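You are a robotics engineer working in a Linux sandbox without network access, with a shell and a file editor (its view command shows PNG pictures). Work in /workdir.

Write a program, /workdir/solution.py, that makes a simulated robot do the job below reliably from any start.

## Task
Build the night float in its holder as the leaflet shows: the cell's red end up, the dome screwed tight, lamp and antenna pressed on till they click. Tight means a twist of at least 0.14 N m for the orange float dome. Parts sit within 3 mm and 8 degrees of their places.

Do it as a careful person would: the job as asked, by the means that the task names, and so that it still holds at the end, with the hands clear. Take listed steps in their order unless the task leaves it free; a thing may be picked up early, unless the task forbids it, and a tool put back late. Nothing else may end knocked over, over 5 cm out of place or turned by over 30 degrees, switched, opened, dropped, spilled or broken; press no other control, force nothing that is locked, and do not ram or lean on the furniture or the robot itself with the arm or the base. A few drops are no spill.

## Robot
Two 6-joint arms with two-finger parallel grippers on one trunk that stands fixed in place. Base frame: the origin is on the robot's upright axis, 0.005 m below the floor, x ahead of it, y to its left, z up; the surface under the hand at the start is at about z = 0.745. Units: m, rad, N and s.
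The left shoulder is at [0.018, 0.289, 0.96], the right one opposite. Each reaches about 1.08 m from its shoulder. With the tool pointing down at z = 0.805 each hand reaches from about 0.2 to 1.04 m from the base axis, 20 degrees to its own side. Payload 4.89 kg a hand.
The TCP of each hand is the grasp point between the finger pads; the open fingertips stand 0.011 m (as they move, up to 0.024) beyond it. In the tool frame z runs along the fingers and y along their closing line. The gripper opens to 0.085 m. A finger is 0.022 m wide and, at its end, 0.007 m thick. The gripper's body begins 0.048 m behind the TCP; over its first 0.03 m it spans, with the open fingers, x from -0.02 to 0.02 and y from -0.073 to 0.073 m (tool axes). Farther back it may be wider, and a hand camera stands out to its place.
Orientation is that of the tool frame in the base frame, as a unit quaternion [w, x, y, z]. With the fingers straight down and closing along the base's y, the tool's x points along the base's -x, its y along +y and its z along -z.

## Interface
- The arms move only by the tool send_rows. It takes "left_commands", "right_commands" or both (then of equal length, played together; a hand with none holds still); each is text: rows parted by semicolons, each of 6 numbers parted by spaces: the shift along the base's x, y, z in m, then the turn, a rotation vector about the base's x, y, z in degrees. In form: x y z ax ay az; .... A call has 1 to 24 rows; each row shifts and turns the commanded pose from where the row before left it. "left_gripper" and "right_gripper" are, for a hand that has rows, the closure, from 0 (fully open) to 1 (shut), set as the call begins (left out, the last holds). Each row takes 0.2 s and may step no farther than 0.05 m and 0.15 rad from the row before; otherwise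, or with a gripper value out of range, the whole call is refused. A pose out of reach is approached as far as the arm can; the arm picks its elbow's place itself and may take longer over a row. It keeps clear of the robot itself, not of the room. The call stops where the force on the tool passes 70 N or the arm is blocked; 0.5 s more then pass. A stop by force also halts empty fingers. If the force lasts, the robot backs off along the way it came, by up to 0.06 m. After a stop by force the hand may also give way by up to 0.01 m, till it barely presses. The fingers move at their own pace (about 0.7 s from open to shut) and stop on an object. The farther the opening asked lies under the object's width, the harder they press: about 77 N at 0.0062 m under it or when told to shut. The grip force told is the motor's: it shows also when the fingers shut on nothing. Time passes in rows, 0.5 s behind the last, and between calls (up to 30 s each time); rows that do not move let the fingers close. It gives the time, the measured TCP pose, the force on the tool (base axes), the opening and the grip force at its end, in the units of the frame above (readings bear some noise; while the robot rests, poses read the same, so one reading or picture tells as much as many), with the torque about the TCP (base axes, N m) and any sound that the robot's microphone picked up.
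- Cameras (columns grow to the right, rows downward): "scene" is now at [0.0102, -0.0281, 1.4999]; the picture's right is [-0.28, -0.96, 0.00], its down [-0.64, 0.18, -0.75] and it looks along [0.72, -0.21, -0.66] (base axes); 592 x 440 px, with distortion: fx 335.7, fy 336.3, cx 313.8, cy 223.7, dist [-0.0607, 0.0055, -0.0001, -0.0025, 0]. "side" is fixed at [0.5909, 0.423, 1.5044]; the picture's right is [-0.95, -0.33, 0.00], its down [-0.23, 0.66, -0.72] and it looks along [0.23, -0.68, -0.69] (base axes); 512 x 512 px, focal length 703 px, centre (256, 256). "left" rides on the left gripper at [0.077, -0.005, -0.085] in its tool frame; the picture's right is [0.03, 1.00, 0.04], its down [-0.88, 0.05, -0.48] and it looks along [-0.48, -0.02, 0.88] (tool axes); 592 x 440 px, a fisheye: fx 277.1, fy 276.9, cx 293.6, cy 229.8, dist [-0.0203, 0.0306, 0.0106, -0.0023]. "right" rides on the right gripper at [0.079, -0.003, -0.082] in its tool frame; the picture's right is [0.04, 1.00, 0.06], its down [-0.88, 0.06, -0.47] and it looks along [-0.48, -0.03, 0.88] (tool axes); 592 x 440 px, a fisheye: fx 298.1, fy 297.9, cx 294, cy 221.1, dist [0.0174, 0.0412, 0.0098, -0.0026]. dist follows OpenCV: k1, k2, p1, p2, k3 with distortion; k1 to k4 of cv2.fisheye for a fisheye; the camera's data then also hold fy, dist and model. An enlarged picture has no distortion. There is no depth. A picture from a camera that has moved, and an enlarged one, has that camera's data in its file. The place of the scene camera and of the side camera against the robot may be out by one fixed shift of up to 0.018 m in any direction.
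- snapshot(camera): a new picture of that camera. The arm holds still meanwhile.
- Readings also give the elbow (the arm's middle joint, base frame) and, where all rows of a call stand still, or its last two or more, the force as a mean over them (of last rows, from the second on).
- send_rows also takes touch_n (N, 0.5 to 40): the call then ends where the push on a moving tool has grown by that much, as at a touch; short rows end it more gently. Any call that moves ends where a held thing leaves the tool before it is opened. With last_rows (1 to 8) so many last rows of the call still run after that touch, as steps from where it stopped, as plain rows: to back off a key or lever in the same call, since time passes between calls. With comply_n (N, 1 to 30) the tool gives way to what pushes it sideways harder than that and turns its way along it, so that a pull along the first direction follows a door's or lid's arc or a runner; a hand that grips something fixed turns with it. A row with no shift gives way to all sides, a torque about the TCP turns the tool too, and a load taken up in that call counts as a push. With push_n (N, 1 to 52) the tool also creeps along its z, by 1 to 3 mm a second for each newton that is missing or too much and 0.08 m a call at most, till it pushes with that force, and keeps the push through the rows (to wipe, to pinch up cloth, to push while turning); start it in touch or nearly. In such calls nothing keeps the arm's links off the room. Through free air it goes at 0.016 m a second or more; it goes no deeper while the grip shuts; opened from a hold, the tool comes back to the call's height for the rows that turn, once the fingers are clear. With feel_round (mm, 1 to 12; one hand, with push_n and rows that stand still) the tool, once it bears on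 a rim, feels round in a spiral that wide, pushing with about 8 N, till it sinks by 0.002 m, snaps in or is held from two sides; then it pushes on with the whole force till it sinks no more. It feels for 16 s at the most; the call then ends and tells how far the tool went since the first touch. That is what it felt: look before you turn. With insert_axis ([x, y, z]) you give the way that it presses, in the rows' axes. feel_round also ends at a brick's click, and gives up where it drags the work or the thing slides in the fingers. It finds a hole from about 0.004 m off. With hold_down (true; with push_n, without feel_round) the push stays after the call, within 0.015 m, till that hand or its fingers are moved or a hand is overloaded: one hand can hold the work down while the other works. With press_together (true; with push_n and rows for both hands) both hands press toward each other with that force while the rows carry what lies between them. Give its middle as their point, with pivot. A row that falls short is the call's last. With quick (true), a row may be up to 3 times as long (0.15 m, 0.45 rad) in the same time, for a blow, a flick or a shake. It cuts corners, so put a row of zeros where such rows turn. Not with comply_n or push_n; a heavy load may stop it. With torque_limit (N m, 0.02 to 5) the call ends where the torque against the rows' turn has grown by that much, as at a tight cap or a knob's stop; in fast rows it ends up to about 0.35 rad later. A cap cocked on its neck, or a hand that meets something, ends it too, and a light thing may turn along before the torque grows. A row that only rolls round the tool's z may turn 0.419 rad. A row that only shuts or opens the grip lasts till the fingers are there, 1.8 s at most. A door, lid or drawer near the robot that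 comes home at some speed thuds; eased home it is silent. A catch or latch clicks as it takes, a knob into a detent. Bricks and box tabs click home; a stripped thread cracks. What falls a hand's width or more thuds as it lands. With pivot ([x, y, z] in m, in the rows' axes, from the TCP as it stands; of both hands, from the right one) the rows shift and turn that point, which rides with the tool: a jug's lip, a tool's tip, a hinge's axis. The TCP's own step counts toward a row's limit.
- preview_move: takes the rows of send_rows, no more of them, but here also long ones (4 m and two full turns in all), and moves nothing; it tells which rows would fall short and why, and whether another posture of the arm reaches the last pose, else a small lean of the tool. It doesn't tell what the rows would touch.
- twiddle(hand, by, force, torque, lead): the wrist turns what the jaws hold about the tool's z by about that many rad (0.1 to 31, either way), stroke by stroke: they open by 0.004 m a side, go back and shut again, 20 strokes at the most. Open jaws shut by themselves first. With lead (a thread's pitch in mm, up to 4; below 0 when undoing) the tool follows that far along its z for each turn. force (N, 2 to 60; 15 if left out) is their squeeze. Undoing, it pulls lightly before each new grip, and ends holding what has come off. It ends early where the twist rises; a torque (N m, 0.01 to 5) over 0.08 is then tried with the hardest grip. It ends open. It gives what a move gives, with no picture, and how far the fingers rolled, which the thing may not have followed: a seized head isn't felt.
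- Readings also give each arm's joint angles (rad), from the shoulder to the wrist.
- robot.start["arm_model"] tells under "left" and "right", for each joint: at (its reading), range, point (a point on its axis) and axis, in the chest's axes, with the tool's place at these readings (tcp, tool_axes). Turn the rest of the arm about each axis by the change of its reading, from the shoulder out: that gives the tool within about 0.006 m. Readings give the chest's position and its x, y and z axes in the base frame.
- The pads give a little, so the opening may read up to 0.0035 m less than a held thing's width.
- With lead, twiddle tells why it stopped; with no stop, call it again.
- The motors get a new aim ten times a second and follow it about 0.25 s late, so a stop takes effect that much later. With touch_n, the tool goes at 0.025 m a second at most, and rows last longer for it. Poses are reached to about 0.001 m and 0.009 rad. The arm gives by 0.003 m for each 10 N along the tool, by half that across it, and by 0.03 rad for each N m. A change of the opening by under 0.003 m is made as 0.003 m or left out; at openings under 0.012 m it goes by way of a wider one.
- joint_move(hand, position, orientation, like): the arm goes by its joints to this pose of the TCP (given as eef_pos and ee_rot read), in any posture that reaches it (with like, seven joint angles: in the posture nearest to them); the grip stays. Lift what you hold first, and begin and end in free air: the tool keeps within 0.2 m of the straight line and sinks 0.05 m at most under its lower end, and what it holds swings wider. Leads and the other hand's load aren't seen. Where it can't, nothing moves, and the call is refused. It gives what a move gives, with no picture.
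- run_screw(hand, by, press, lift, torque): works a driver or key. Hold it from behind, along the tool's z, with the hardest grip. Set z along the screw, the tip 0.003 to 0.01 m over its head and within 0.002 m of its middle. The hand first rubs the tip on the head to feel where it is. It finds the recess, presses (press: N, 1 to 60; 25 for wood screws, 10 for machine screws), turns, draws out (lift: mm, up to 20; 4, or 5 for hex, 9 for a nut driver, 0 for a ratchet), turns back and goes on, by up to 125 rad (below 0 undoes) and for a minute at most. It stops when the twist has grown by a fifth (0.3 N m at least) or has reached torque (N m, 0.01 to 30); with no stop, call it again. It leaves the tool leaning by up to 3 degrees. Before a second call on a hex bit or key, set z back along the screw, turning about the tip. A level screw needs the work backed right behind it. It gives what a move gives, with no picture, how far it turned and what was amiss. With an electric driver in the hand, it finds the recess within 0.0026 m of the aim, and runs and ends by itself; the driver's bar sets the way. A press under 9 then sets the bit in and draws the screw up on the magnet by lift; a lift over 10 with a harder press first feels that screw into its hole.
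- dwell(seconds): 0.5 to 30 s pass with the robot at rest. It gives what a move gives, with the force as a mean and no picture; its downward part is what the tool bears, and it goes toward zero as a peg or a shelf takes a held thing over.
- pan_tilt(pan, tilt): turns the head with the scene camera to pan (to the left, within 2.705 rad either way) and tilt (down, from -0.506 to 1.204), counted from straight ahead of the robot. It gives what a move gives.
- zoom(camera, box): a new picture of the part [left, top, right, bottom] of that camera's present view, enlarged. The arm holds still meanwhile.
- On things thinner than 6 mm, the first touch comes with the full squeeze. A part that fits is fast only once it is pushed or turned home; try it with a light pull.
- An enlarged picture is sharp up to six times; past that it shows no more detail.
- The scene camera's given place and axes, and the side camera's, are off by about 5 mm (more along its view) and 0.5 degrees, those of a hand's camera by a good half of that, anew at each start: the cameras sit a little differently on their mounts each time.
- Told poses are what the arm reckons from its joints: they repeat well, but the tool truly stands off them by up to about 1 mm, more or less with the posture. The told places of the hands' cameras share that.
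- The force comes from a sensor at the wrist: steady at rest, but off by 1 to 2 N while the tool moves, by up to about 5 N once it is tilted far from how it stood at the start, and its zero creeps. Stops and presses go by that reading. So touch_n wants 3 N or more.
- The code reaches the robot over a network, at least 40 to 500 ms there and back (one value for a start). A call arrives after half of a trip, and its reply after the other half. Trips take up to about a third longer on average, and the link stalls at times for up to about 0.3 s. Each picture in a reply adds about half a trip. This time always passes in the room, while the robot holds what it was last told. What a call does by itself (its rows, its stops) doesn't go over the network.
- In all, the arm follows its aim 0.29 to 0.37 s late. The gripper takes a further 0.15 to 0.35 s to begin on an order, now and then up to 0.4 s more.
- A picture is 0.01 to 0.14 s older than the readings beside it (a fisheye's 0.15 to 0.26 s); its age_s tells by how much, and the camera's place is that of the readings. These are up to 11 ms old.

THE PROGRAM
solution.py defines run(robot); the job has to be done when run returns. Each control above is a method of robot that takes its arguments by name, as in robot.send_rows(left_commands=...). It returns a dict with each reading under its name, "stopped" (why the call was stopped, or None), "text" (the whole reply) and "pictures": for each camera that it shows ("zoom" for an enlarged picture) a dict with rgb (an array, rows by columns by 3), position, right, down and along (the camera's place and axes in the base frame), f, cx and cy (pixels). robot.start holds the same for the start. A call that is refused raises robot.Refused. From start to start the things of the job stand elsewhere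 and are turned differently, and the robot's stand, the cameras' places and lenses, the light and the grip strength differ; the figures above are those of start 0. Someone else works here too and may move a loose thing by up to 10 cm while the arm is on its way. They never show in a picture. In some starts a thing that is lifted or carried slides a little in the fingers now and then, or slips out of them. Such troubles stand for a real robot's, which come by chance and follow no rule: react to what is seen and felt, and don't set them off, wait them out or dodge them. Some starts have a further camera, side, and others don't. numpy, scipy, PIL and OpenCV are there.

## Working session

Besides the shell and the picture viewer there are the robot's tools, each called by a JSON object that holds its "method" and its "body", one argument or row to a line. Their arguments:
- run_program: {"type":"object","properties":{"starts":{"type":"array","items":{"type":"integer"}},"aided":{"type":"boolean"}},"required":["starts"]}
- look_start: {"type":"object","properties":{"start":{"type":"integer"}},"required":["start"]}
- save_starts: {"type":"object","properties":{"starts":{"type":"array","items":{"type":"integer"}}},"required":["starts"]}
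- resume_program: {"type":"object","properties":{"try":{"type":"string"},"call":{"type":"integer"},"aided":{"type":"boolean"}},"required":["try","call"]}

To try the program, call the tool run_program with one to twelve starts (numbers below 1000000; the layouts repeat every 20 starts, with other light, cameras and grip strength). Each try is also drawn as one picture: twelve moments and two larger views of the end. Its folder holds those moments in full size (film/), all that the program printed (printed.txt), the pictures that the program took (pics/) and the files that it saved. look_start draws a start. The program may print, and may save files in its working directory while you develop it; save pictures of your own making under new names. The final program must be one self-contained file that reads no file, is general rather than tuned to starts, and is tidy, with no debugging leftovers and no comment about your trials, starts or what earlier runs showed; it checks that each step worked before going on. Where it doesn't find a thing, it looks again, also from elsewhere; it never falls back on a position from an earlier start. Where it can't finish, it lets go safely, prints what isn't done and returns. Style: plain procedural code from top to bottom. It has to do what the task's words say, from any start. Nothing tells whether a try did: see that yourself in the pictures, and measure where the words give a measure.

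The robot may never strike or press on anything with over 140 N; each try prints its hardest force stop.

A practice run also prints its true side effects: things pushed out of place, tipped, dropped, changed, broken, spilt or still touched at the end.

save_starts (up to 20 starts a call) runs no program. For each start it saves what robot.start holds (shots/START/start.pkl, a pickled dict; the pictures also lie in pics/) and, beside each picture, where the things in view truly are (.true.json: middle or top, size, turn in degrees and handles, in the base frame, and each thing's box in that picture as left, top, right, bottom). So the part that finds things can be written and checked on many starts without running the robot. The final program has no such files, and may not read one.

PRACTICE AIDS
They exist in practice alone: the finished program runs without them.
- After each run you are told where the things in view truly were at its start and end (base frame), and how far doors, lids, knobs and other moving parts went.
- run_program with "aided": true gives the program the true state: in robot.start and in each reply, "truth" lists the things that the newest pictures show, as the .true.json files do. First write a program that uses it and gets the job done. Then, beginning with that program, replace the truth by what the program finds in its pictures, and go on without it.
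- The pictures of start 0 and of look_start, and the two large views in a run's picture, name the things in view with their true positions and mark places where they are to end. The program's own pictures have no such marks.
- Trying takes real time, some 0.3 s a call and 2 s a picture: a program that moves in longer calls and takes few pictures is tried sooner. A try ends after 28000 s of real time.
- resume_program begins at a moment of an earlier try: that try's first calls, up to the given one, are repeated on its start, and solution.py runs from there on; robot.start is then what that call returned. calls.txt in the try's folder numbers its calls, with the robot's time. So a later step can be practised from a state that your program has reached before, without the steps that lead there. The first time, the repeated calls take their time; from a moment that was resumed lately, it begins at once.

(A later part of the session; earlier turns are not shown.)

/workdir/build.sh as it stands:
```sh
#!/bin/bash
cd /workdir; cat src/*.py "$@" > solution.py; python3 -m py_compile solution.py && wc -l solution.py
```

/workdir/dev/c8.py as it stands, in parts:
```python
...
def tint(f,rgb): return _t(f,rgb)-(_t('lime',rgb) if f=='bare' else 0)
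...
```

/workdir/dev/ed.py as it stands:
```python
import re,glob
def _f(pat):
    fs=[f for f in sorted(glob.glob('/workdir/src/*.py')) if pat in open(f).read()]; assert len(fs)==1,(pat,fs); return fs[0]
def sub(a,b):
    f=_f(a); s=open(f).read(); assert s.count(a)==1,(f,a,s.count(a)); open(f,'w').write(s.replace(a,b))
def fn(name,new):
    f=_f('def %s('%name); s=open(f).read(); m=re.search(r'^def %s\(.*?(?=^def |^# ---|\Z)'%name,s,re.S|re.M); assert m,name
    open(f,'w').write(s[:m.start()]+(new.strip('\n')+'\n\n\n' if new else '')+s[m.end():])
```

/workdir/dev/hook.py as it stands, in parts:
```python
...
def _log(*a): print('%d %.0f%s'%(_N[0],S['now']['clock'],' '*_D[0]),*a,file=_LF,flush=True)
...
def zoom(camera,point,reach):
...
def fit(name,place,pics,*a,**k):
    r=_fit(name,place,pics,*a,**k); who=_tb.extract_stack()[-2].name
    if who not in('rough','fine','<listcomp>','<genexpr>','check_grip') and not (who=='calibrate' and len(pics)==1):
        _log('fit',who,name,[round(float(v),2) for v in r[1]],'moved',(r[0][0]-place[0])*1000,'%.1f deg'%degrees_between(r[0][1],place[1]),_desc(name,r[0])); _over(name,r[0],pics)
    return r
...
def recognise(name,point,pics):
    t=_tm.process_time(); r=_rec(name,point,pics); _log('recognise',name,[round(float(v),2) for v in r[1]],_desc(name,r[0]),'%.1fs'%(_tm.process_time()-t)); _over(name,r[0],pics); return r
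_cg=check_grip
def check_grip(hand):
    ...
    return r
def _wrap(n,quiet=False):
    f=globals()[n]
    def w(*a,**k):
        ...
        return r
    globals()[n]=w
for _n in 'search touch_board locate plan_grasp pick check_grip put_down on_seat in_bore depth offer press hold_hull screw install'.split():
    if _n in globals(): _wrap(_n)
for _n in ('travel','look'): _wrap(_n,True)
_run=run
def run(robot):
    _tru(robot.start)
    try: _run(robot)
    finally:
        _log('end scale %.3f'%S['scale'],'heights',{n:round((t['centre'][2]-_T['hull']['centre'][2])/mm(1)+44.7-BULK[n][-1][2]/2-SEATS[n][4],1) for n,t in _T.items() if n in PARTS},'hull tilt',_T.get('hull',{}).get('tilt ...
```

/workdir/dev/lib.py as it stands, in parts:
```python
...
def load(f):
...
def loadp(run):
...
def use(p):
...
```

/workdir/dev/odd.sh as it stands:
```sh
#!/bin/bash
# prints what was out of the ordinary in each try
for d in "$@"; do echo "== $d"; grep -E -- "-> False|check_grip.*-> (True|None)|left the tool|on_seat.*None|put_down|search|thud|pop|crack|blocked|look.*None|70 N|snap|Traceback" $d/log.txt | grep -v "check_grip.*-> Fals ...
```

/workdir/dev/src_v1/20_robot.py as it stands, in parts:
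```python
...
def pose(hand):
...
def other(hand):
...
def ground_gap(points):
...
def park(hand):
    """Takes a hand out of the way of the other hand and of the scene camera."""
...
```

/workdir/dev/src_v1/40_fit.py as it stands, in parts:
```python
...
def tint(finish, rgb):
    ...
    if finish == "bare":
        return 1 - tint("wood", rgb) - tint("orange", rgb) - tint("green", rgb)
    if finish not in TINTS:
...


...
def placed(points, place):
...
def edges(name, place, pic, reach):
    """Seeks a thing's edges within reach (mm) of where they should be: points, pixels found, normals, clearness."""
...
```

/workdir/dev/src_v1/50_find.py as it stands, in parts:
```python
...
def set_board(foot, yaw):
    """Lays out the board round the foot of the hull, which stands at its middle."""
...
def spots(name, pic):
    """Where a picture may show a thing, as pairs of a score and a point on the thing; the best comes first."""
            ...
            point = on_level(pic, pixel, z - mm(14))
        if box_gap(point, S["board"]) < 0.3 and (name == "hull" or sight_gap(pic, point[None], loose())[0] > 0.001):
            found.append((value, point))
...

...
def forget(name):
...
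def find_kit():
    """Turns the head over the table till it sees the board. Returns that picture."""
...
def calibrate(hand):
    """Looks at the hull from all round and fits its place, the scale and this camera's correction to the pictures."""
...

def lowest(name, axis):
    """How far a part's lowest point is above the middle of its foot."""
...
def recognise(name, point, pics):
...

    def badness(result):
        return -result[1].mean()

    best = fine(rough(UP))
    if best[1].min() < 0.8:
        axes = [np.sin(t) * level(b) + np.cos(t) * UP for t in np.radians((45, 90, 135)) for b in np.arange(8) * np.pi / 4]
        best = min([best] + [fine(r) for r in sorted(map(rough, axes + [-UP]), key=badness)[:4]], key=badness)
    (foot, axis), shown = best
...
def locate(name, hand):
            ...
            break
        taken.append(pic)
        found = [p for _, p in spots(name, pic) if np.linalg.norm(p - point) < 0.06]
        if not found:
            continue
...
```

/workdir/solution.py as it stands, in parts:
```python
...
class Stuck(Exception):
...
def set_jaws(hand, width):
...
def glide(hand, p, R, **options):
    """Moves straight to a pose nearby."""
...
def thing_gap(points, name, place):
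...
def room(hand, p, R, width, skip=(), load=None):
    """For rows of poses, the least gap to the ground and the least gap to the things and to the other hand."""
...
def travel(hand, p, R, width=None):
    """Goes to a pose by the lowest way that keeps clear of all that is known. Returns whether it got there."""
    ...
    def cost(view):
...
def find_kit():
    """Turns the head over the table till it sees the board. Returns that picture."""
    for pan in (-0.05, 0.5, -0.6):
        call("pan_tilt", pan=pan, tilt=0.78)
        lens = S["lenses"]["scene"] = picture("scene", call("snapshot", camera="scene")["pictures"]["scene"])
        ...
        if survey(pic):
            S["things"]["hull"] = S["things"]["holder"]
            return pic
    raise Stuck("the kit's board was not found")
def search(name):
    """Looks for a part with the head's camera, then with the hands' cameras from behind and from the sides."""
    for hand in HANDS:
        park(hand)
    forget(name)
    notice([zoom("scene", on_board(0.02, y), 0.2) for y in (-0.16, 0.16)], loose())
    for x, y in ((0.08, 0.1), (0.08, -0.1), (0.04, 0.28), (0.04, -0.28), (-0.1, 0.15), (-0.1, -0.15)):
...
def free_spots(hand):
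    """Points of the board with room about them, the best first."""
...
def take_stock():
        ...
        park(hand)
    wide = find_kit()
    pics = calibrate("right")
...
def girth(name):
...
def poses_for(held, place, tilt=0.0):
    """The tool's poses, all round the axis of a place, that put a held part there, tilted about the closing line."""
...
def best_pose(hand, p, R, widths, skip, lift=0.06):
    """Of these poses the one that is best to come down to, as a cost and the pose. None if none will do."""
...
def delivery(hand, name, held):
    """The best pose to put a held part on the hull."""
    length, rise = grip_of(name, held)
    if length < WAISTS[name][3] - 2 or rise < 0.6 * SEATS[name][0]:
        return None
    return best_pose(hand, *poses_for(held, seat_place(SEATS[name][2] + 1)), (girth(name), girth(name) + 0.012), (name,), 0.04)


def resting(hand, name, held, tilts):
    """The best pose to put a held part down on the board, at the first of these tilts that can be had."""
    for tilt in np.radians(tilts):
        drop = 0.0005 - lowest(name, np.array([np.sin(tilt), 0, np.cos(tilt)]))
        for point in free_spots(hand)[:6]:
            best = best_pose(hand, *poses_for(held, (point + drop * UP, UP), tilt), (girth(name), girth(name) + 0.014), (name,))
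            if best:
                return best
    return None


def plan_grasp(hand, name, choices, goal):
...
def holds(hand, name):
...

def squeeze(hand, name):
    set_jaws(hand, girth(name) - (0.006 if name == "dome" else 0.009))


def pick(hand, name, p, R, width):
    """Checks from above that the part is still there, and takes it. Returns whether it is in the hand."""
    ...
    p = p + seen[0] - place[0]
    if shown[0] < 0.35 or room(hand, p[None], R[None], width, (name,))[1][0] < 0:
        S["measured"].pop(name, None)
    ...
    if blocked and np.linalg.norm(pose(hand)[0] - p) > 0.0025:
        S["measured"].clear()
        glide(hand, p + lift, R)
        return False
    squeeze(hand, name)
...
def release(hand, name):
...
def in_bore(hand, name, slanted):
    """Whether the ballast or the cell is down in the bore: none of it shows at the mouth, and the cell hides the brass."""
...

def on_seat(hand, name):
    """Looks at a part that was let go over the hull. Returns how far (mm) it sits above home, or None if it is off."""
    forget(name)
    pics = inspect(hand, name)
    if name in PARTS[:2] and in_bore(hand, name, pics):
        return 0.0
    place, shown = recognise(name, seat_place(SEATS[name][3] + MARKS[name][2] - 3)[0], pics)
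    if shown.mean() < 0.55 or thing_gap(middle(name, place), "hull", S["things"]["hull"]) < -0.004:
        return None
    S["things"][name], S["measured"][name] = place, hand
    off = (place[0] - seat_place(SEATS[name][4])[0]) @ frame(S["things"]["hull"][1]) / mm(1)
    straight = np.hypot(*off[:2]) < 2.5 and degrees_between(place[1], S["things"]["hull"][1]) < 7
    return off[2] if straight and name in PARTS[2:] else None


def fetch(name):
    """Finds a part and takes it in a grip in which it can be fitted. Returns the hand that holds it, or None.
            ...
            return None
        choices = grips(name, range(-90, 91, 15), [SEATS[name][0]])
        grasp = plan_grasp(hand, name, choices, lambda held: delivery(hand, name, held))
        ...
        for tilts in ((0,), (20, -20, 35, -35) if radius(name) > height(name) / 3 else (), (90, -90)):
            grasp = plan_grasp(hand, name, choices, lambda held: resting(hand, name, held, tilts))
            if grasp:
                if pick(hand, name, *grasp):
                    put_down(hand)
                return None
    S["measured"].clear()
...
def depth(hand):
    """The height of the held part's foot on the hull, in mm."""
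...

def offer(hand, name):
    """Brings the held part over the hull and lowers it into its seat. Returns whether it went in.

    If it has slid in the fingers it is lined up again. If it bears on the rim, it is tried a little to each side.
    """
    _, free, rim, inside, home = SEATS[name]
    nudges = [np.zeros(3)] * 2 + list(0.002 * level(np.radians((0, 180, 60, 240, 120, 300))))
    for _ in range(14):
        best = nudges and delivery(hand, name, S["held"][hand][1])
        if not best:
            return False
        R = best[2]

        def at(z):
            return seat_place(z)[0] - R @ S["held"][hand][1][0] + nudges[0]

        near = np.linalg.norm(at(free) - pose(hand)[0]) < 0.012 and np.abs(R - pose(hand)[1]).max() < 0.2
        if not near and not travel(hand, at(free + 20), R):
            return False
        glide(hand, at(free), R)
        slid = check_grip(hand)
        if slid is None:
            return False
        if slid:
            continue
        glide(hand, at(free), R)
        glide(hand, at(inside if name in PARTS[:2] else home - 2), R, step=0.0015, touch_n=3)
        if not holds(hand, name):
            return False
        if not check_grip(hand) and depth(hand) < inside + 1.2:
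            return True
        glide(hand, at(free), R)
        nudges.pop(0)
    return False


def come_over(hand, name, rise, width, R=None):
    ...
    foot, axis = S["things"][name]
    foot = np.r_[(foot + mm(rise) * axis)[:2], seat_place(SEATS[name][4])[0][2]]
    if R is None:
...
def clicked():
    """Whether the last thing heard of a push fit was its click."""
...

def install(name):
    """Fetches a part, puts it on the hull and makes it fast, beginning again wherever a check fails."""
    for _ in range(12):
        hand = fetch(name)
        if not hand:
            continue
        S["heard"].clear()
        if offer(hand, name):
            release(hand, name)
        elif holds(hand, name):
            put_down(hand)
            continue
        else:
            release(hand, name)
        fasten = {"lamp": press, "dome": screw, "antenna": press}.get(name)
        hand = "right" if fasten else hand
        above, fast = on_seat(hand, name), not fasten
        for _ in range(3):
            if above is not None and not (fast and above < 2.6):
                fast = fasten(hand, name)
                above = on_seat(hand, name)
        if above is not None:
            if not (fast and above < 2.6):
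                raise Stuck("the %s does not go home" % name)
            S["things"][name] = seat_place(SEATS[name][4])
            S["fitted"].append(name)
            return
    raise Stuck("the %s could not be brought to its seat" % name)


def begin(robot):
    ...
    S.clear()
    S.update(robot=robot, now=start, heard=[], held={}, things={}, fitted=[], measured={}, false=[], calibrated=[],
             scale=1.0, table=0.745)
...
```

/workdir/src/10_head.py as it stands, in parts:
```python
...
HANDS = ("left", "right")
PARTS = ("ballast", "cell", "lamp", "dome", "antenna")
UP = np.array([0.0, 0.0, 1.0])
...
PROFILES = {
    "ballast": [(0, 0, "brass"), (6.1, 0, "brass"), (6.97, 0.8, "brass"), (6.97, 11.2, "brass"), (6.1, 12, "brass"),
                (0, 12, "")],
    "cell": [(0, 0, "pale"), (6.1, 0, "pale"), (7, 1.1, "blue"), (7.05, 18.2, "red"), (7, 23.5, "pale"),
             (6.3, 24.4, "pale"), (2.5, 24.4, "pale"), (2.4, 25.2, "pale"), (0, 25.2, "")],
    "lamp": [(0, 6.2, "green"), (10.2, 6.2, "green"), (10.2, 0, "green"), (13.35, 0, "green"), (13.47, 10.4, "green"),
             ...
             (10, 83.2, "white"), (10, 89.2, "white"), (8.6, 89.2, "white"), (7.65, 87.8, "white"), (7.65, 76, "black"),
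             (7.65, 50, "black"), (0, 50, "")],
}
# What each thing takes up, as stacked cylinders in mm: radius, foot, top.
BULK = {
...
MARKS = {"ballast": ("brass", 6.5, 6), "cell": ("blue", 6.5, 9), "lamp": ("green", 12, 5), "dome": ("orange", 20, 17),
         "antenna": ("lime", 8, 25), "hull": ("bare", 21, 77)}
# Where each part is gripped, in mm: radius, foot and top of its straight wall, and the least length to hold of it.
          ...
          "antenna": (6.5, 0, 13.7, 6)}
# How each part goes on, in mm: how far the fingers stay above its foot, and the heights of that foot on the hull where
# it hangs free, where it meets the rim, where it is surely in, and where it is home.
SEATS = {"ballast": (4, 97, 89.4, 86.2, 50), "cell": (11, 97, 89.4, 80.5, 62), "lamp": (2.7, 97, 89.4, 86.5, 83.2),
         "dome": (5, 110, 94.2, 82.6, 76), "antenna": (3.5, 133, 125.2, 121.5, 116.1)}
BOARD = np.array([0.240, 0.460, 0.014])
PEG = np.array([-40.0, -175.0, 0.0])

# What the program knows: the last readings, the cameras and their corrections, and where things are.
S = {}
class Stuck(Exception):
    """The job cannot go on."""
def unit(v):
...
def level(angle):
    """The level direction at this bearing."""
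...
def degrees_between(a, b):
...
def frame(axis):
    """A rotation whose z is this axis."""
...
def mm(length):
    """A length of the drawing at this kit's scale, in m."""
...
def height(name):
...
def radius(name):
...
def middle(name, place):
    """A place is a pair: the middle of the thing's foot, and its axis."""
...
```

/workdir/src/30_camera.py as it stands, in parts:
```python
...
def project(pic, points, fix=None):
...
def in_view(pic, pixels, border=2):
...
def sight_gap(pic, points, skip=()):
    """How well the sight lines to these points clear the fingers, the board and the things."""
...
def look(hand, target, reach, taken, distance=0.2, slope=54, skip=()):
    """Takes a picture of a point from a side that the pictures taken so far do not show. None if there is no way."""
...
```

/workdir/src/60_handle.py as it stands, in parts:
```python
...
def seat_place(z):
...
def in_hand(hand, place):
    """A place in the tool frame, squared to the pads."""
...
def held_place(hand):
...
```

{"method": "resume_program", "body": {
  "try": "016_start8",
  "call": 90,
  "aided": true
}}

```text
start 8: the program ran to its end; ended at 179 s after 10 calls; force stops 0; side effects: none; picture: runs/020_start8/film.png
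truly, at the start (base frame, m): brass ballast middle [0.827, -0.068, 0.751], turned 135.0 degrees; blue cell middle [0.775, -0.037, 0.757], turned 108.0 degrees; green lamp insert middle [0.803, -0.219, 0.754], turned 82.0 degrees; orange float dome middle [0.794, -0.328, 0.76], turned -176.0 degrees; lime antenna middle [0.713, -0.241, 0.771], turned -37.0 degrees; black float hull middle [0.732, -0.084, 0.787], turned -91.0 degrees; night float kit board middle [0.732, -0.084, 0.749], turned -91.0 degrees
truly, at the end (base frame, m): brass ballast middle [0.734, -0.081, 0.798], turned 138.0 degrees; blue cell middle [0.734, -0.082, 0.816], turned 111.0 degrees; green lamp insert middle [0.734, -0.082, 0.834], turned 91.0 degrees; orange float dome middle [0.797, -0.327, 0.755], turned -179.0 degrees; lime antenna middle [0.715, -0.238, 0.771], turned -37.0 degrees; black float hull middle [0.734, -0.082, 0.787], turned -91.0 degrees; night float kit board middle [0.734, -0.082, 0.749], turned -91.0 degrees; night float leaflet middle [0.979, -0.174, 0.864], turned -91.0 degrees
```

```bash
cd /workdir && cat runs/020_start8/log.txt; python3 - <<'EOF'
import pickle
P=pickle.load(open('/workdir/runs/016_start8/pics.pkl','rb')); last={}
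for p in P:
    for k,t in p['T'].items():
        v=(t['centre'],t.get('tilt'))
        if k not in last or max(abs(a-b) for a,b in zip(v[0],last[k][0]))>0.0015: print(p['id'],p['why'],k,v); last[k]=v
EOF
```

```text
94 168 zoom [732.6 -83.5 851.8] [0.1, 0.1, 0.7] [0.0, 0.01, 0.0] 0.0252 [('lamp', [0.732, -0.083, 0.834], 1), ('board', [0.732, -0.084, 0.749], 0)]
95 171 send_rows [732.6 -83.4 851.7] [-0.1, -0.5, 0.1] [0.06, -0.02, 0.01] 0.0367 [('lamp', [0.734, -0.082, 0.834], 0), ('board', [0.734, -0.082, 0.749], 0)]
96 172 send_rows [732.4 -83.7 911.8] [0.2, -0.3, -0.5] [0.03, 0.03, 0.0] 0.0367 [('lamp', [0.734, -0.082, 0.834], 0), ('board', [0.734, -0.082, 0.749], 0)]
97 174    send_rows [721.7 -69.6 875.2] [0.0, -0.1, 0.0] [0.01, 0.02, 0.0] 0.0853 [('lamp', [0.734, -0.082, 0.834], 0), ('board', [0.734, -0.082, 0.749], 0)]
98 174   zoom [721.7 -69.6 875.2] [0.0, -0.1, 0.0] [0.01, 0.02, 0.0] 0.0853 [('lamp', [0.734, -0.082, 0.834], 0), ('board', [0.734, -0.082, 0.749], 0)]
99 178    send_rows [746.8 -73.4 875.7] [-0.2, 0.3, 0.1] [-0.06, -0.02, 0.0] 0.0853 [('lamp', [0.734, -0.082, 0.834], 0), ('board', [0.734, -0.082, 0.749], 0)]
100 178   zoom [746.8 -73.4 875.7] [-0.2, 0.3, 0.1] [-0.06, -0.02, 0.0] 0.0853 [('lamp', [0.734, -0.082, 0.834], 0), ('board', [0.734, -0.082, 0.749], 0)]
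100 178  fit inspect hull [0.73, 0.76] moved [1.8 1.9 0. ] 0.2 deg mid [734.1 -82.5 786.5] tilt 0.2 | err [ 0.1 -0.5 -0.5] true tilt 0
100 178  recognise lamp [0.84, 0.83] mid [734.3 -82.  832.5] tilt 0.1 | err [ 0.3 -0.  -1.5] true tilt 0 0.1s
100 178 on_seat right lamp -> 1.049 0.4s
5 find_kit ballast ([0.827, -0.068, 0.751], 0)
5 find_kit cell ([0.775, -0.037, 0.757], 0)
5 find_kit lamp ([0.803, -0.219, 0.754], 0)
5 find_kit dome ([0.794, -0.328, 0.76], 20)
5 find_kit antenna ([0.713, -0.241, 0.771], 0)
5 find_kit hull ([0.732, -0.084, 0.787], 0)
5 find_kit board ([0.732, -0.084, 0.749], 0)
5 find_kit spool ([0.496, -0.773, 0.741], 0)
7 calibrate leaflet ([0.979, -0.174, 0.864], 0)
36 check_grip ballast ([0.733, -0.084, 0.842], 0)
39 check_grip ballast ([0.732, -0.084, 0.831], 0)
43 inspect ballast ([0.732, -0.084, 0.798], 0)
62 check_grip cell ([0.733, -0.084, 0.847], 0)
65 check_grip cell ([0.733, -0.084, 0.832], 0)
69 inspect cell ([0.733, -0.084, 0.816], 0)
87 check_grip lamp ([0.732, -0.084, 0.845], 1)
90 check_grip lamp ([0.732, -0.083, 0.834], 1)
94 inspect ballast ([0.734, -0.081, 0.798], 0)
94 inspect cell ([0.734, -0.082, 0.816], 0)
94 inspect lamp ([0.734, -0.082, 0.834], 0)
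94 inspect antenna ([0.715, -0.238, 0.771], 0)
94 inspect hull ([0.734, -0.082, 0.787], 0)
94 inspect board ([0.734, -0.082, 0.749], 0)
131 check_grip dome ([0.735, -0.083, 0.872], 0)
134 check_grip dome ([0.734, -0.082, 0.844], 0)
206 inspect ballast ([0.733, -0.083, 0.798], 0)
206 inspect dome ([0.733, -0.083, 0.84], 0)
220 check_grip antenna ([0.733, -0.082, 0.895], 0)
223 check_grip antenna ([0.734, -0.082, 0.882], 1)
```

```bash
cd /workdir && python3 - <<'EOF'
exec(open('/workdir/dev/ed.py').read())
sub('PEG = np.array([-40.0, -175.0, 0.0])','PEG = np.array([-35.0, -180.5, 0.0])')
sub('''             (7.65, 50, "black"), (0, 50, "")],
''','''             (7.65, 50, "black"), (0, 50, "")],
    "peg": [(0, 7.6, "bare"), (3.5, 7.6, "bare"), (3.5, 8, "bare"), (0, 8, "")],
''')
sub('"hull": ("bare", 21, 77)}','"hull": ("bare", 21, 77), "peg": ("bare", 3.5, 8)}')
sub('return 1 - tint("wood", rgb) - tint("orange", rgb) - tint("green", rgb)','return 1 - sum(tint(colour, rgb) for colour in ("wood", "orange", "green", "lime"))')
sub('''def lowest(name, axis):''','''def spot_peg(pic):
    """Trues up the board's turn by the steel peg near its end, if a picture shows that."""
    foot, peg = S["things"]["holder"][0], S["things"]["peg"][0]
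    for _, point in spots("peg", pic) if in_view(pic, project(pic, peg), 40) else []:
        if np.linalg.norm((point - peg)[:2]) < 0.008:
            place, shown = fit("peg", (point - mm(8) * UP, UP), [pic], (2, 1, 1), (0.005, 0.005, 0.0001), 0.0001)
            if shown[0] > 0.6:
                set_board(foot, S["yaw"] + np.cross(unit(peg - foot), unit(place[0] - foot))[2])
                S["things"]["peg"] = place
                return


def lowest(name, axis):''')
sub('(name == "hull" or sight_gap(','(name not in PARTS or sight_gap(')
sub('''        taken.append(pic)
''','''        taken.append(pic)
        spot_peg(pic)
''')
sub('''    def badness(result):
        return -result[1].mean()
''','''    def badness(result):
        place, shown = result
        counts = [len(edges(name, place, pic, 1)[0]) for pic in pics]
        corners = np.concatenate([r * level(np.arange(12) * np.pi / 6) + z * UP for r, z, _ in PROFILES[name]])
        sunk = np.clip(-0.003 - ground_gap(placed(corners, place)).min(), 0, 0.003)
        return (0.35 + 100 * sunk - shown) @ counts
''')
sub('''sorted(map(rough, axes + [-UP]), key=badness)[:4]], key=badness)''','''sorted(map(rough, axes + [-UP]), key=lambda r: -r[1].mean())[:4]], key=badness)''')
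fn('check_grip','''
def check_grip(hand, pic):
    """Measures how the part sits in the fingers. Returns whether it has slid."""
    name, before = S["held"][hand]
    place, shown = fit(name, held_place(hand), [pic], (5, 3, 2, 1, 1), 0.0008, 0.06)
    after = in_hand(hand, place)
    slid = shown[0] > 0.45 and np.linalg.norm(after[0] - before[0]) + height(name) * np.linalg.norm(after[1] - before[1]) / 2 > 0.0015
    if slid:
        S["held"][hand] = name, after
    return slid
''')
fn('inspect','''
def set_hull(place):
    """Notes the hull's place. What is fitted goes along with it, and so does the board if that has been moved."""
    S["things"]["hull"] = place
    S["things"].update({name: seat_place(SEATS[name][3]) for name in S["fitted"]})
    foot = S["things"]["holder"][0]
    if np.linalg.norm((place[0] - foot)[:2]) > 0.002:
        set_board(np.r_[place[0][:2], foot[2]], S["yaw"])


def inspect(hand, name):
    """Measures the hull anew from two sides, with a part's seat in view. Returns the pictures."""
    aim = {"dome": 98, "antenna": 120}.get(name, 85)
    for _ in range(3):
        park(other(hand))
        if hand not in S["calibrated"]:
            calibrate(hand)
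        pics = []
        for _ in range(2):
            pic = look(hand, seat_place(aim)[0], mm(aim - 45) * 0.8, pics, 0.11 + mm(aim) * 0.7, 54, ("hull",) + PARTS)
            pics += [pic] if pic else []
        if len(pics) == 2:
            place, shown = fit("hull", S["things"]["holder"], pics, (6, 4, 3, 2, 1, 1), (0.003, 0.003, 0.0002), 0.02)
            if shown.mean() > 0.4:
                set_hull(place)
                S["measured"]["hull"] = hand
                return pics
        find_kit()
    raise Stuck("the hull is not seen in its holder")


def check_hull(hand, pic):
    """Looks past the held part at the hull. Returns whether that has moved, or None if it is not there."""
    name, top = S["held"][hand][0], "dome" if "dome" in S["fitted"] else "hull"
    S["things"][name] = held_place(hand)
    place, shown = fit(top, S["things"][top], [pic], (5, 3, 2, 1, 1), (0.003, 0.003, 0.0001), 0.0001)
    forget(name)
    off = (place[0] - S["things"][top][0]) * [1, 1, 0]
    if shown[0] < 0.25:
        return None
    moved = shown[0] > 0.45 and np.linalg.norm(off) > 0.0015
    if moved:
        set_hull((S["things"]["hull"][0] + off, S["things"]["hull"][1]))
    return moved
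''')
EOF
cat > dev/c5.py <<'EOF'
exec(open('/workdir/dev/lib.py').read())
_fit=fit; L=[]
def fit(*a,**k):
    r=_fit(*a,**k); L.append((a[1],r)); return r
from collections import defaultdict
G=defaultdict(list)
for run in sys.argv[1:]:
    P=loadp(run.split('/')[-1])
    for i,p in enumerate(P):
        if p['why'] not in('check_grip','offer') or P[i-1]['why']!='pick': continue
        use(p); hand=p['camera']; name=S['held'][hand][0]; L.clear()
        pl=held_place(hand)
        r=check_grip(hand,p); T=np.array(p['T'][name]['centre']); R=pose(hand)[1]
        a=in_hand(hand,L[0][1][0]); b=in_hand(hand,pl)
        h=check_hull(hand,p)
        G[name].append('%s %d %s %s %.2f true %s fit foot %s %.1f deg | hull %s %.2f %s'%(run[-7:],p['id'],name,int(r),L[0][1][1][0],((T-middle(name,pl))@R*1000).round(1),((a[0]-b[0])*1000).round(1),degrees_between(a[1],b[1]),h,L[1][1][1][0],((L[1][1][0][0]-L[1][0][0])@R*1000)[:2].round(1)))
for g in G.values(): print('\n'.join(g))
EOF
python3 dev/c5.py runs/016_*
```

```text
_start0 46 ballast 0 0.50 true [-0.3  0.2  0.1] fit foot [0. 0. 0.] 0.0 deg | hull False 0.75 [ 0.5 -0. ]
_start0 70 ballast 0 0.90 true [0.4 0.6 0.2] fit foot [0.1 0.  0.1] 0.1 deg | hull False 0.84 [-0.4  0.2]
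_start1 32 ballast 0 0.99 true [-0.1 -0.4 -0.1] fit foot [ 0. -0.  0.] 0.0 deg | hull False 0.84 [-0.1 -0. ]
_start1 52 ballast 0 0.99 true [0.1 0.2 0.2] fit foot [-0.1  0.  -0.1] 0.1 deg | hull False 0.85 [-0.1  0.1]
start10 33 ballast 0 0.98 true [ 0.3 -0.3 -0.4] fit foot [ 0.   0.  -0.1] 0.1 deg | hull False 0.85 [0.4 0.1]
start17 46 ballast 0 0.95 true [0.7 0.7 0.7] fit foot [ 0.7 -0.   0.5] 0.1 deg | hull False 0.79 [-0.1  0.2]
_start3 43 ballast 0 0.50 true [-0.2 -0.2  0.4] fit foot [0.1 0.  0.1] 0.0 deg | hull False 0.77 [-0.2  0.4]
_start3 65 ballast 0 0.98 true [-0.1 -0.  -0.3] fit foot [0.1 0.  0.2] 0.0 deg | hull False 0.83 [-0.2  0. ]
_start4 46 ballast 0 0.53 true [-0.8 -0.3 -0.8] fit foot [-0.3  0.  -0.2] 0.1 deg | hull False 0.85 [-0.3 -0.1]
start41 36 ballast 0 0.81 true [ 0.7 -0.8 -0.7] fit foot [ 0.5 -0.   0.3] 0.1 deg | hull False 0.82 [-0.  -0.3]
start41 56 ballast 0 0.93 true [-0.1  0.9  0.6] fit foot [0.5 0.  0.4] 0.1 deg | hull False 0.81 [ 0.2 -0.6]
_start5 32 ballast 0 0.97 true [ 0.  -0.4  0.7] fit foot [-0.   0.  -0.1] 0.1 deg | hull False 0.78 [ 0.  -0.1]
_start6 50 ballast 0 0.94 true [ 0.3  0.  -0.4] fit foot [0.1 0.  0.1] 0.0 deg | hull False 0.75 [-0.3  0. ]
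_start7 50 ballast 0 0.77 true [-0.3 -0.1 -0.1] fit foot [0.2 0.  0.2] 0.0 deg | hull False 0.79 [-0.1  0.2]
_start8 36 ballast 0 0.91 true [ 0.4  0.4 -0.6] fit foot [0.3 0.  0.2] 0.0 deg | hull False 0.77 [-0.3  0.4]
_start9 50 ballast 0 0.98 true [-0.   0.6 -0.4] fit foot [0.3 0.  0.3] 0.0 deg | hull False 0.81 [-0.7 -0.5]
_start0 106 cell 0 0.71 true [0.3 0.8 0.8] fit foot [0.4 0.  0.3] 0.2 deg | hull False 0.81 [-0.2 -0.4]
_start1 76 cell 0 0.77 true [-0.1 -0.3  0.4] fit foot [0.  0.  0.1] 0.3 deg | hull False 1.00 [-0.   0.2]
start10 70 cell 0 0.67 true [ 1.1  0.7 -0.6] fit foot [-0.1  0.  -0.2] 1.1 deg | hull False 0.77 [0.2 0.7]
start17 71 cell 0 0.72 true [-0.3 -0.7  0.1] fit foot [0.6 0.  0.5] 0.1 deg | hull False 0.84 [-0.2  0.4]
_start3 102 cell 0 0.62 true [-0.3 -0.   0.4] fit foot [0.4 0.  0.3] 0.1 deg | hull False 0.75 [ 0.1 -0.4]
_start4 77 cell 0 0.75 true [ 0.9 -0.3  0.1] fit foot [ 0.2 -0.  -0. ] 0.7 deg | hull False 0.77 [ 0.  -0.1]
start41 79 cell 0 0.67 true [ 0.8  0.1 -2.6] fit foot [ 0.   0.  -0.1] 1.0 deg | hull False 0.83 [-0.2  0. ]
_start5 58 cell 0 0.61 true [-0.6 -0.1  0.2] fit foot [ 0.1  0.  -0.1] 0.8 deg | hull False 0.76 [-0.3 -0.1]
_start6 80 cell 0 0.68 true [-0.8  0.5 -0.5] fit foot [0.1 0.  0.1] 0.0 deg | hull False 0.80 [-0.   0.2]
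_start7 80 cell 0 0.73 true [ 0.3  0.4 -1. ] fit foot [ 0.1  0.  -0.2] 1.6 deg | hull False 0.78 [-0.4  0.1]
_start8 62 cell 0 0.67 true [-0.6 -0.3 -0.7] fit foot [ 0.2 -0.   0.1] 0.4 deg | hull False 0.79 [-0.3  0. ]
_start9 69 cell 0 0.68 true [-0.2  0.4 -0.7] fit foot [0.5 0.  0.4] 0.4 deg | hull False 0.81 [-0.6  0.3]
_start0 129 lamp 0 0.84 true [-0.   0.6  0. ] fit foot [0.2 0.  0.3] 0.6 deg | hull False 0.76 [-0.2 -0.1]
_start1 103 lamp 0 0.33 true [-0.2 -0.1  0.1] fit foot [-0.1  0.  -0. ] 0.3 deg | hull False 0.80 [0.1 0.1]
_start1 136 lamp 0 0.31 true [-0.3  0.1  0.8] fit foot [0.  0.  0.1] 0.2 deg | hull False 0.42 [ 0.1 -0.4]
start10 102 lamp 0 0.91 true [-0.  -0.1  0.2] fit foot [0.2 0.  0.2] 0.4 deg | hull False 0.76 [0.4 0.1]
start17 110 lamp 0 0.87 true [ 0.3  0.4 -0.2] fit foot [0.7 0.  0.5] 1.8 deg | hull False 0.77 [ 0.1 -0.1]
_start3 134 lamp 0 0.94 true [-0.2  0.5 -0.8] fit foot [-0.2  0.  -0.1] 0.2 deg | hull False 0.78 [-0.4  0.1]
_start4 108 lamp 0 0.83 true [ 1.  -0.4 -0.5] fit foot [ 0.1  0.  -0. ] 0.2 deg | hull False 0.82 [0.5 0. ]
start41 106 lamp 0 0.58 true [ 0.  -0.3 -0.5] fit foot [0.3 0.  0.2] 0.0 deg | hull False 0.74 [-0.1 -0.1]
_start5 101 lamp 0 0.94 true [ 0.6 -0.5  0.1] fit foot [0.1 0.  0.1] 0.3 deg | hull False 0.79 [-0.1 -0.1]
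_start6 103 lamp 0 0.87 true [-0.3 -0.4  0. ] fit foot [0.5 0.  0.4] 0.9 deg | hull False 0.77 [-0.1  0.2]
_start7 103 lamp 0 0.93 true [0.4 0.  0. ] fit foot [-0.4  0.  -0.4] 1.0 deg | hull False 0.78 [-0.2  0.4]
_start8 87 lamp 0 0.89 true [ 0.4  0.5 -0. ] fit foot [ 0.4 -0.   0.4] 1.0 deg | hull False 0.80 [-0.4  0. ]
_start9 97 lamp 0 0.78 true [ 0.1 -0.1 -0.4] fit foot [ 0.1  0.  -0. ] 0.6 deg | hull False 0.74 [-0.3  0. ]
_start0 170 dome 0 0.79 true [-0.6 -0.2  0.3] fit foot [-0.4 -0.   0.4] 0.6 deg | hull False 0.49 [-0.5 -0.1]
_start1 173 dome 0 0.70 true [-0.1  0.4  0.3] fit foot [ 0.1  0.  -0. ] 0.1 deg | hull False 0.93 [0.1 0.1]
start10 148 dome 0 0.64 true [-0.4  0.   0.1] fit foot [-0.  -0.   0.1] 0.1 deg | hull False 0.89 [ 0.1 -0.1]
start17 155 dome 0 0.57 true [-0.2 -0.5 -0.4] fit foot [0.2 0.  0.2] 0.1 deg | hull False 0.87 [0.1 0.2]
_start3 177 dome 0 0.76 true [ 0.2 -0.1  0.3] fit foot [-0.2  0.   0.2] 0.2 deg | hull False 0.86 [-0.5  0. ]
_start4 148 dome 0 0.81 true [0.3 0.6 0.3] fit foot [ 0.3 -0.  -0.4] 0.8 deg | hull False 0.92 [ 0.3 -0. ]
start41 141 dome 0 0.71 true [ 0.5 -1.2 -0.5] fit foot [0.2 0.  0.9] 0.8 deg | hull False 0.80 [0.1 0. ]
_start5 131 dome 0 0.92 true [-0.3 -0.  -0.5] fit foot [ 0.   0.  -0.8] 0.9 deg | hull False 0.93 [0.  0.1]
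_start6 137 dome 0 0.69 true [-0.2  0.3 -0.7] fit foot [-0.6  0.   0.5] 1.4 deg | hull False 0.93 [-0.2 -0. ]
_start7 137 dome 0 0.70 true [-0.2 -0.5 -0.3] fit foot [ 0.2  0.  -0.5] 1.2 deg | hull False 0.91 [ 0.1 -0.1]
_start8 131 dome 0 0.64 true [-0.2  0.5 -1.6] fit foot [-0.6 -0.   0.1] 0.8 deg | hull False 0.89 [-0.2 -0.2]
_start9 147 dome 1 0.68 true [-1.5  0.1 -1.1] fit foot [ 0.6  0.  -0.7] 2.1 deg | hull False 0.67 [-0.2 -0.2]
_start0 260 antenna 0 0.81 true [0.2 0.5 0.7] fit foot [-0.1 -0.   0.1] 0.2 deg | hull False 0.98 [-0.3  0. ]
_start1 262 antenna 0 0.93 true [ 0.  -0.2  0.4] fit foot [-0.1  0.  -0. ] 0.3 deg | hull False 0.96 [-0. -0.]
start10 234 antenna 0 0.87 true [-0.2  0.3 -0.2] fit foot [-0.1  0.   0. ] 0.4 deg | hull True 0.89 [1.4 0.7]
start17 240 antenna 0 0.90 true [ 0.4  0.  -0.6] fit foot [0.1 0.  0.1] 0.1 deg | hull True 0.92 [-1.   1.9]
_start3 287 antenna 1 0.77 true [ 0.2  0.9 -2.4] fit foot [-1.   0.  -0.3] 1.5 deg | hull False 0.88 [-0.7  0. ]
_start3 307 antenna 0 0.91 true [-0.2  0.4 -0.2] fit foot [0.3 0.  0.2] 0.2 deg | hull False 0.81 [-0.5 -0.1]
_start4 248 antenna 1 0.87 true [-1.1  0.2  0.2] fit foot [-0.9 -0.  -0.3] 1.2 deg | hull False 0.97 [-0.   0.1]
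start41 231 antenna 0 0.70 true [ 0.2  0.4 -0.3] fit foot [0.6 0.  0.2] 0.8 deg | hull False 0.84 [ 0.1 -0.2]
_start5 230 antenna 1 0.88 true [1.6 0.4 0.1] fit foot [ 2.1 -0.   0.4] 3.1 deg | hull True 0.96 [-0.6  2.9]
_start5 313 antenna 0 0.92 true [-0.3  0.2  1. ] fit foot [-0.1 -0.  -0.1] 0.2 deg | hull True 0.91 [-2.8  1. ]
_start6 232 antenna 0 0.91 true [-0.3  0.7  0.1] fit foot [-0.3  0.   0.2] 1.0 deg | hull False 0.75 [-0.  -0.1]
_start7 231 antenna 0 0.79 true [ 0.8 -0.2 -0.2] fit foot [-0.7  0.  -0.2] 1.1 deg | hull False 0.76 [-0.6  0.2]
_start8 220 antenna 0 0.82 true [-0.5  0.6 -0.4] fit foot [-0.1  0.   0.2] 0.6 deg | hull False 0.90 [-0.6 -0. ]
```

```bash
cd /workdir && python3 - <<'EOF'
exec(open('/workdir/dev/ed.py').read())
s=open('src/10_head.py').read(); i=s.index('# How each part goes on'); j=s.index('BOARD =')
open('src/10_head.py','w').write(s[:i]+'''# How each part goes on, in mm: how far the fingers stay above its foot, and the heights of that foot on the hull where
# it meets the rim, under which it is surely in, and where it is home.
RISE = {"ballast": 4, "cell": 11, "lamp": 2.7, "dome": 5, "antenna": 3.5}
RIM = {"ballast": 89.4, "cell": 89.4, "lamp": 89.4, "dome": 102.5, "antenna": 125.2}
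INSIDE = {"ballast": 87.6, "cell": 82, "lamp": 87.3, "dome": 88, "antenna": 122}
HOME = {"ballast": 50, "cell": 62, "lamp": 83.2, "dome": 76, "antenna": 116.1}
'''+s[j:])
sub('rise < 0.6 * SEATS[name][0]','rise < 0.3 * RISE[name]')
sub('seat_place(SEATS[name][2] + 1)','seat_place(RIM[name] + 1)')
sub('{name: seat_place(SEATS[name][3]) for name in S["fitted"]}','{name: seat_place(z) for name, z in S["fitted"].items()}')
sub('[SEATS[name][0]])','[RISE[name]])')
sub('seat_place(SEATS[name][4])[0][2]]','seat_place(HOME[name])[0][2]]')
sub('fitted=[]','fitted={}')
fn('squeeze','''
def squeeze(hand, name):
    set_jaws(hand, girth(name) - 0.007)
''')
fn('on_seat','''
def on_seat(hand, name):
    """Looks at a part that was let go over the hull. Returns how far (mm) it sits above home, or None if it is off."""
    S["things"][name] = seat_place(min(INSIDE[name], HOME[name] + 4))
    pics = inspect(hand, name)
    forget(name)
    if name in PARTS[:2] and in_bore(hand, name, pics):
        return 0.0
    place, shown = recognise(name, seat_place(INSIDE[name] + MARKS[name][2] * 0.6)[0], pics)
    if shown.max() < 0.6 or thing_gap(middle(name, place), "hull", S["things"]["hull"]) < -0.004:
        return None
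    S["things"][name], S["measured"][name] = place, hand
    off = (place[0] - seat_place(HOME[name])[0]) @ frame(S["things"]["hull"][1]) / mm(1)
    straight = np.hypot(*off[:2]) < 2.5 and degrees_between(place[1], S["things"]["hull"][1]) < 7
    return off[2] if straight and name in PARTS[2:] else None
''')
fn('offer','''
def offer(hand, name):
    """Brings the held part over the hull and lowers it into its seat. Returns whether it went in.

    It is lined up again if it has slid or the hull has moved. If it bears on the rim, it is tried a little to each side.
    """
    nudges = [np.zeros(3)] * 2 + list(0.002 * level(np.radians((0, 180, 90, 270))))
    for _ in range(10):
        best = nudges and delivery(hand, name, S["held"][hand][1])
        if not best:
            return False
        R = best[2]
        high, low, end = (seat_place(z)[0] + R @ (nudges[0] - S["held"][hand][1][0]) for z in
                          (RIM[name] + 28, RIM[name] + 9, INSIDE[name] - 1.5 if name in PARTS[:2] else HOME[name] - 2))
        near = np.linalg.norm(low - pose(hand)[0]) < 0.012 and np.abs(R - pose(hand)[1]).max() < 0.2
        if not near and not travel(hand, high, R):
            return False
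        glide(hand, low, R, step=0.005, touch_n=5)
        if not holds(hand, name):
            return False
        pic = zoom(hand, held_place(hand)[0], 0.02 + 0.6 * height(name) + radius(name) / 2)
        slid, moved = check_grip(hand, pic), check_hull(hand, pic)
        if moved is None:
            return False
        if slid or moved:
            continue
        glide(hand, low, R)
        glide(hand, end, R, step=0.0015, touch_n=3)
        if not holds(hand, name):
            return False
        if depth(hand) < INSIDE[name] or clicked():
            return True
        glide(hand, low, R, step=0.005)
        nudges.pop(0)
    return False
''')
fn('put_down','''
def put_down(hand):
    """Puts what a hand holds on a free spot of the board, as upright as can be. Returns whether the hand is empty."""
    name, held = S["held"][hand]
    for _, p, R in resting(hand, name, held, (0, 20, -20, 35, -35, 90, -90, 65, -65)):
        if not holds(hand, name):
            break
        if travel(hand, p + 0.05 * UP, R):
            glide(hand, p - 0.008 * UP, R, step=0.003, touch_n=3)
            if holds(hand, name):
                S["things"][name] = held_place(hand)
            release(hand, name)
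            return True
    if holds(hand, name):
        return False
    release(hand, name)
    return True
''')
fn('resting','''
def resting(hand, name, held, tilts):
    """Yields poses that put a held part down on the board at one of these tilts, each with its cost."""
    widths = girth(name), girth(name) + 0.014
    for tilt in np.radians(tilts):
        drop = 0.0005 - lowest(name, np.array([np.sin(tilt), 0, np.cos(tilt)]))
        for point in free_spots(hand)[:6]:
            best = best_pose(hand, *poses_for(held, (point + drop * UP, UP), tilt), widths, (name,))
            if best:
                yield best
''')
sub('lambda held: resting(hand, name, held, tilts))','lambda held: any(resting(hand, name, held, tilts)))')
sub('''                if pick(hand, name, *grasp):
                    put_down(hand)
''','''                if pick(hand, name, *grasp) and not put_down(hand):
                    raise Stuck("there is no way to put the %s down" % name)
''')
fn('install','''
def install(name):
    """Fetches a part, puts it on the hull and makes it fast, beginning again wherever a check fails."""
    fasten = {"lamp": press, "dome": screw, "antenna": press}.get(name)
    for _ in range(15):
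        hand = fetch(name)
        if not hand:
            continue
        S["heard"].clear()
        if not offer(hand, name):
            S["measured"].clear()
            if holds(hand, name):
                if not put_down(hand):
                    raise Stuck("there is no way to put the %s down" % name)
                continue
        release(hand, name)
        hand = "right" if fasten else hand
        above, fast = on_seat(hand, name), not fasten
        for _ in range(3):
            if above is not None and not (fast and above < 3.5):
                fast = fasten(hand, name)
                above = on_seat(hand, name)
        if above is not None:
            if not (fast and above < 3.5):
                raise Stuck("the %s does not go home" % name)
            S["fitted"][name] = HOME[name] + above
            set_hull(S["things"]["hull"])
            return
    raise Stuck("the %s could not be brought to its seat" % name)
''')
sub('''    for pan in (-0.05, 0.5, -0.6):
''','''    for hand in HANDS:
        park(hand)
    for pan in (-0.05, 0.5, -0.6):
''')
sub('''            S["things"]["hull"] = S["things"]["holder"]
''','''            S["measured"].clear()
            set_hull(S["things"]["holder"])
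''')
sub('''    for hand in HANDS:
        park(hand)
    wide = find_kit()''','''    wide = find_kit()''')
sub('''    if shown[0] < 0.35 or room(''','''    if shown[0] < 0.25 or room(''')
s=open('dev/hook.py').read()
i=s.index('_cg=check_grip'); j=s.index('def _wrap')
s=s[:i]+s[j:]
s=s.replace(",'check_grip')",",'spot_peg')").replace("SEATS[n][4]","HOME[n]").replace("pick check_grip put_down","pick put_down").replace("for _n in ('travel','look'): _wrap(_n,True)","""for _n in ('travel','look'): _wrap(_n,True)
def _odd(n):
    f=globals()[n]
    def w(*a):
        r=f(*a)
        if r is None or r: _log(n,'->',r)
        return r
    globals()[n]=w
_odd('check_grip'); _odd('check_hull')""").replace("{n:round(","{n:round(float(").replace("-HOME[n],1)","-HOME[n]),1)")
open('dev/hook.py','w').write(s)
EOF
grep -n SEATS src/*.py dev/hook.py; sed -i 's/check_grip\.\*-> (True|None)/check_(grip|hull) ->/; s/|snap|/|/' dev/odd.sh; ./build.sh dev/hook.py; python3 -m pyflakes solution.py 2>/dev/null | head
```

```text
1455 solution.py
```

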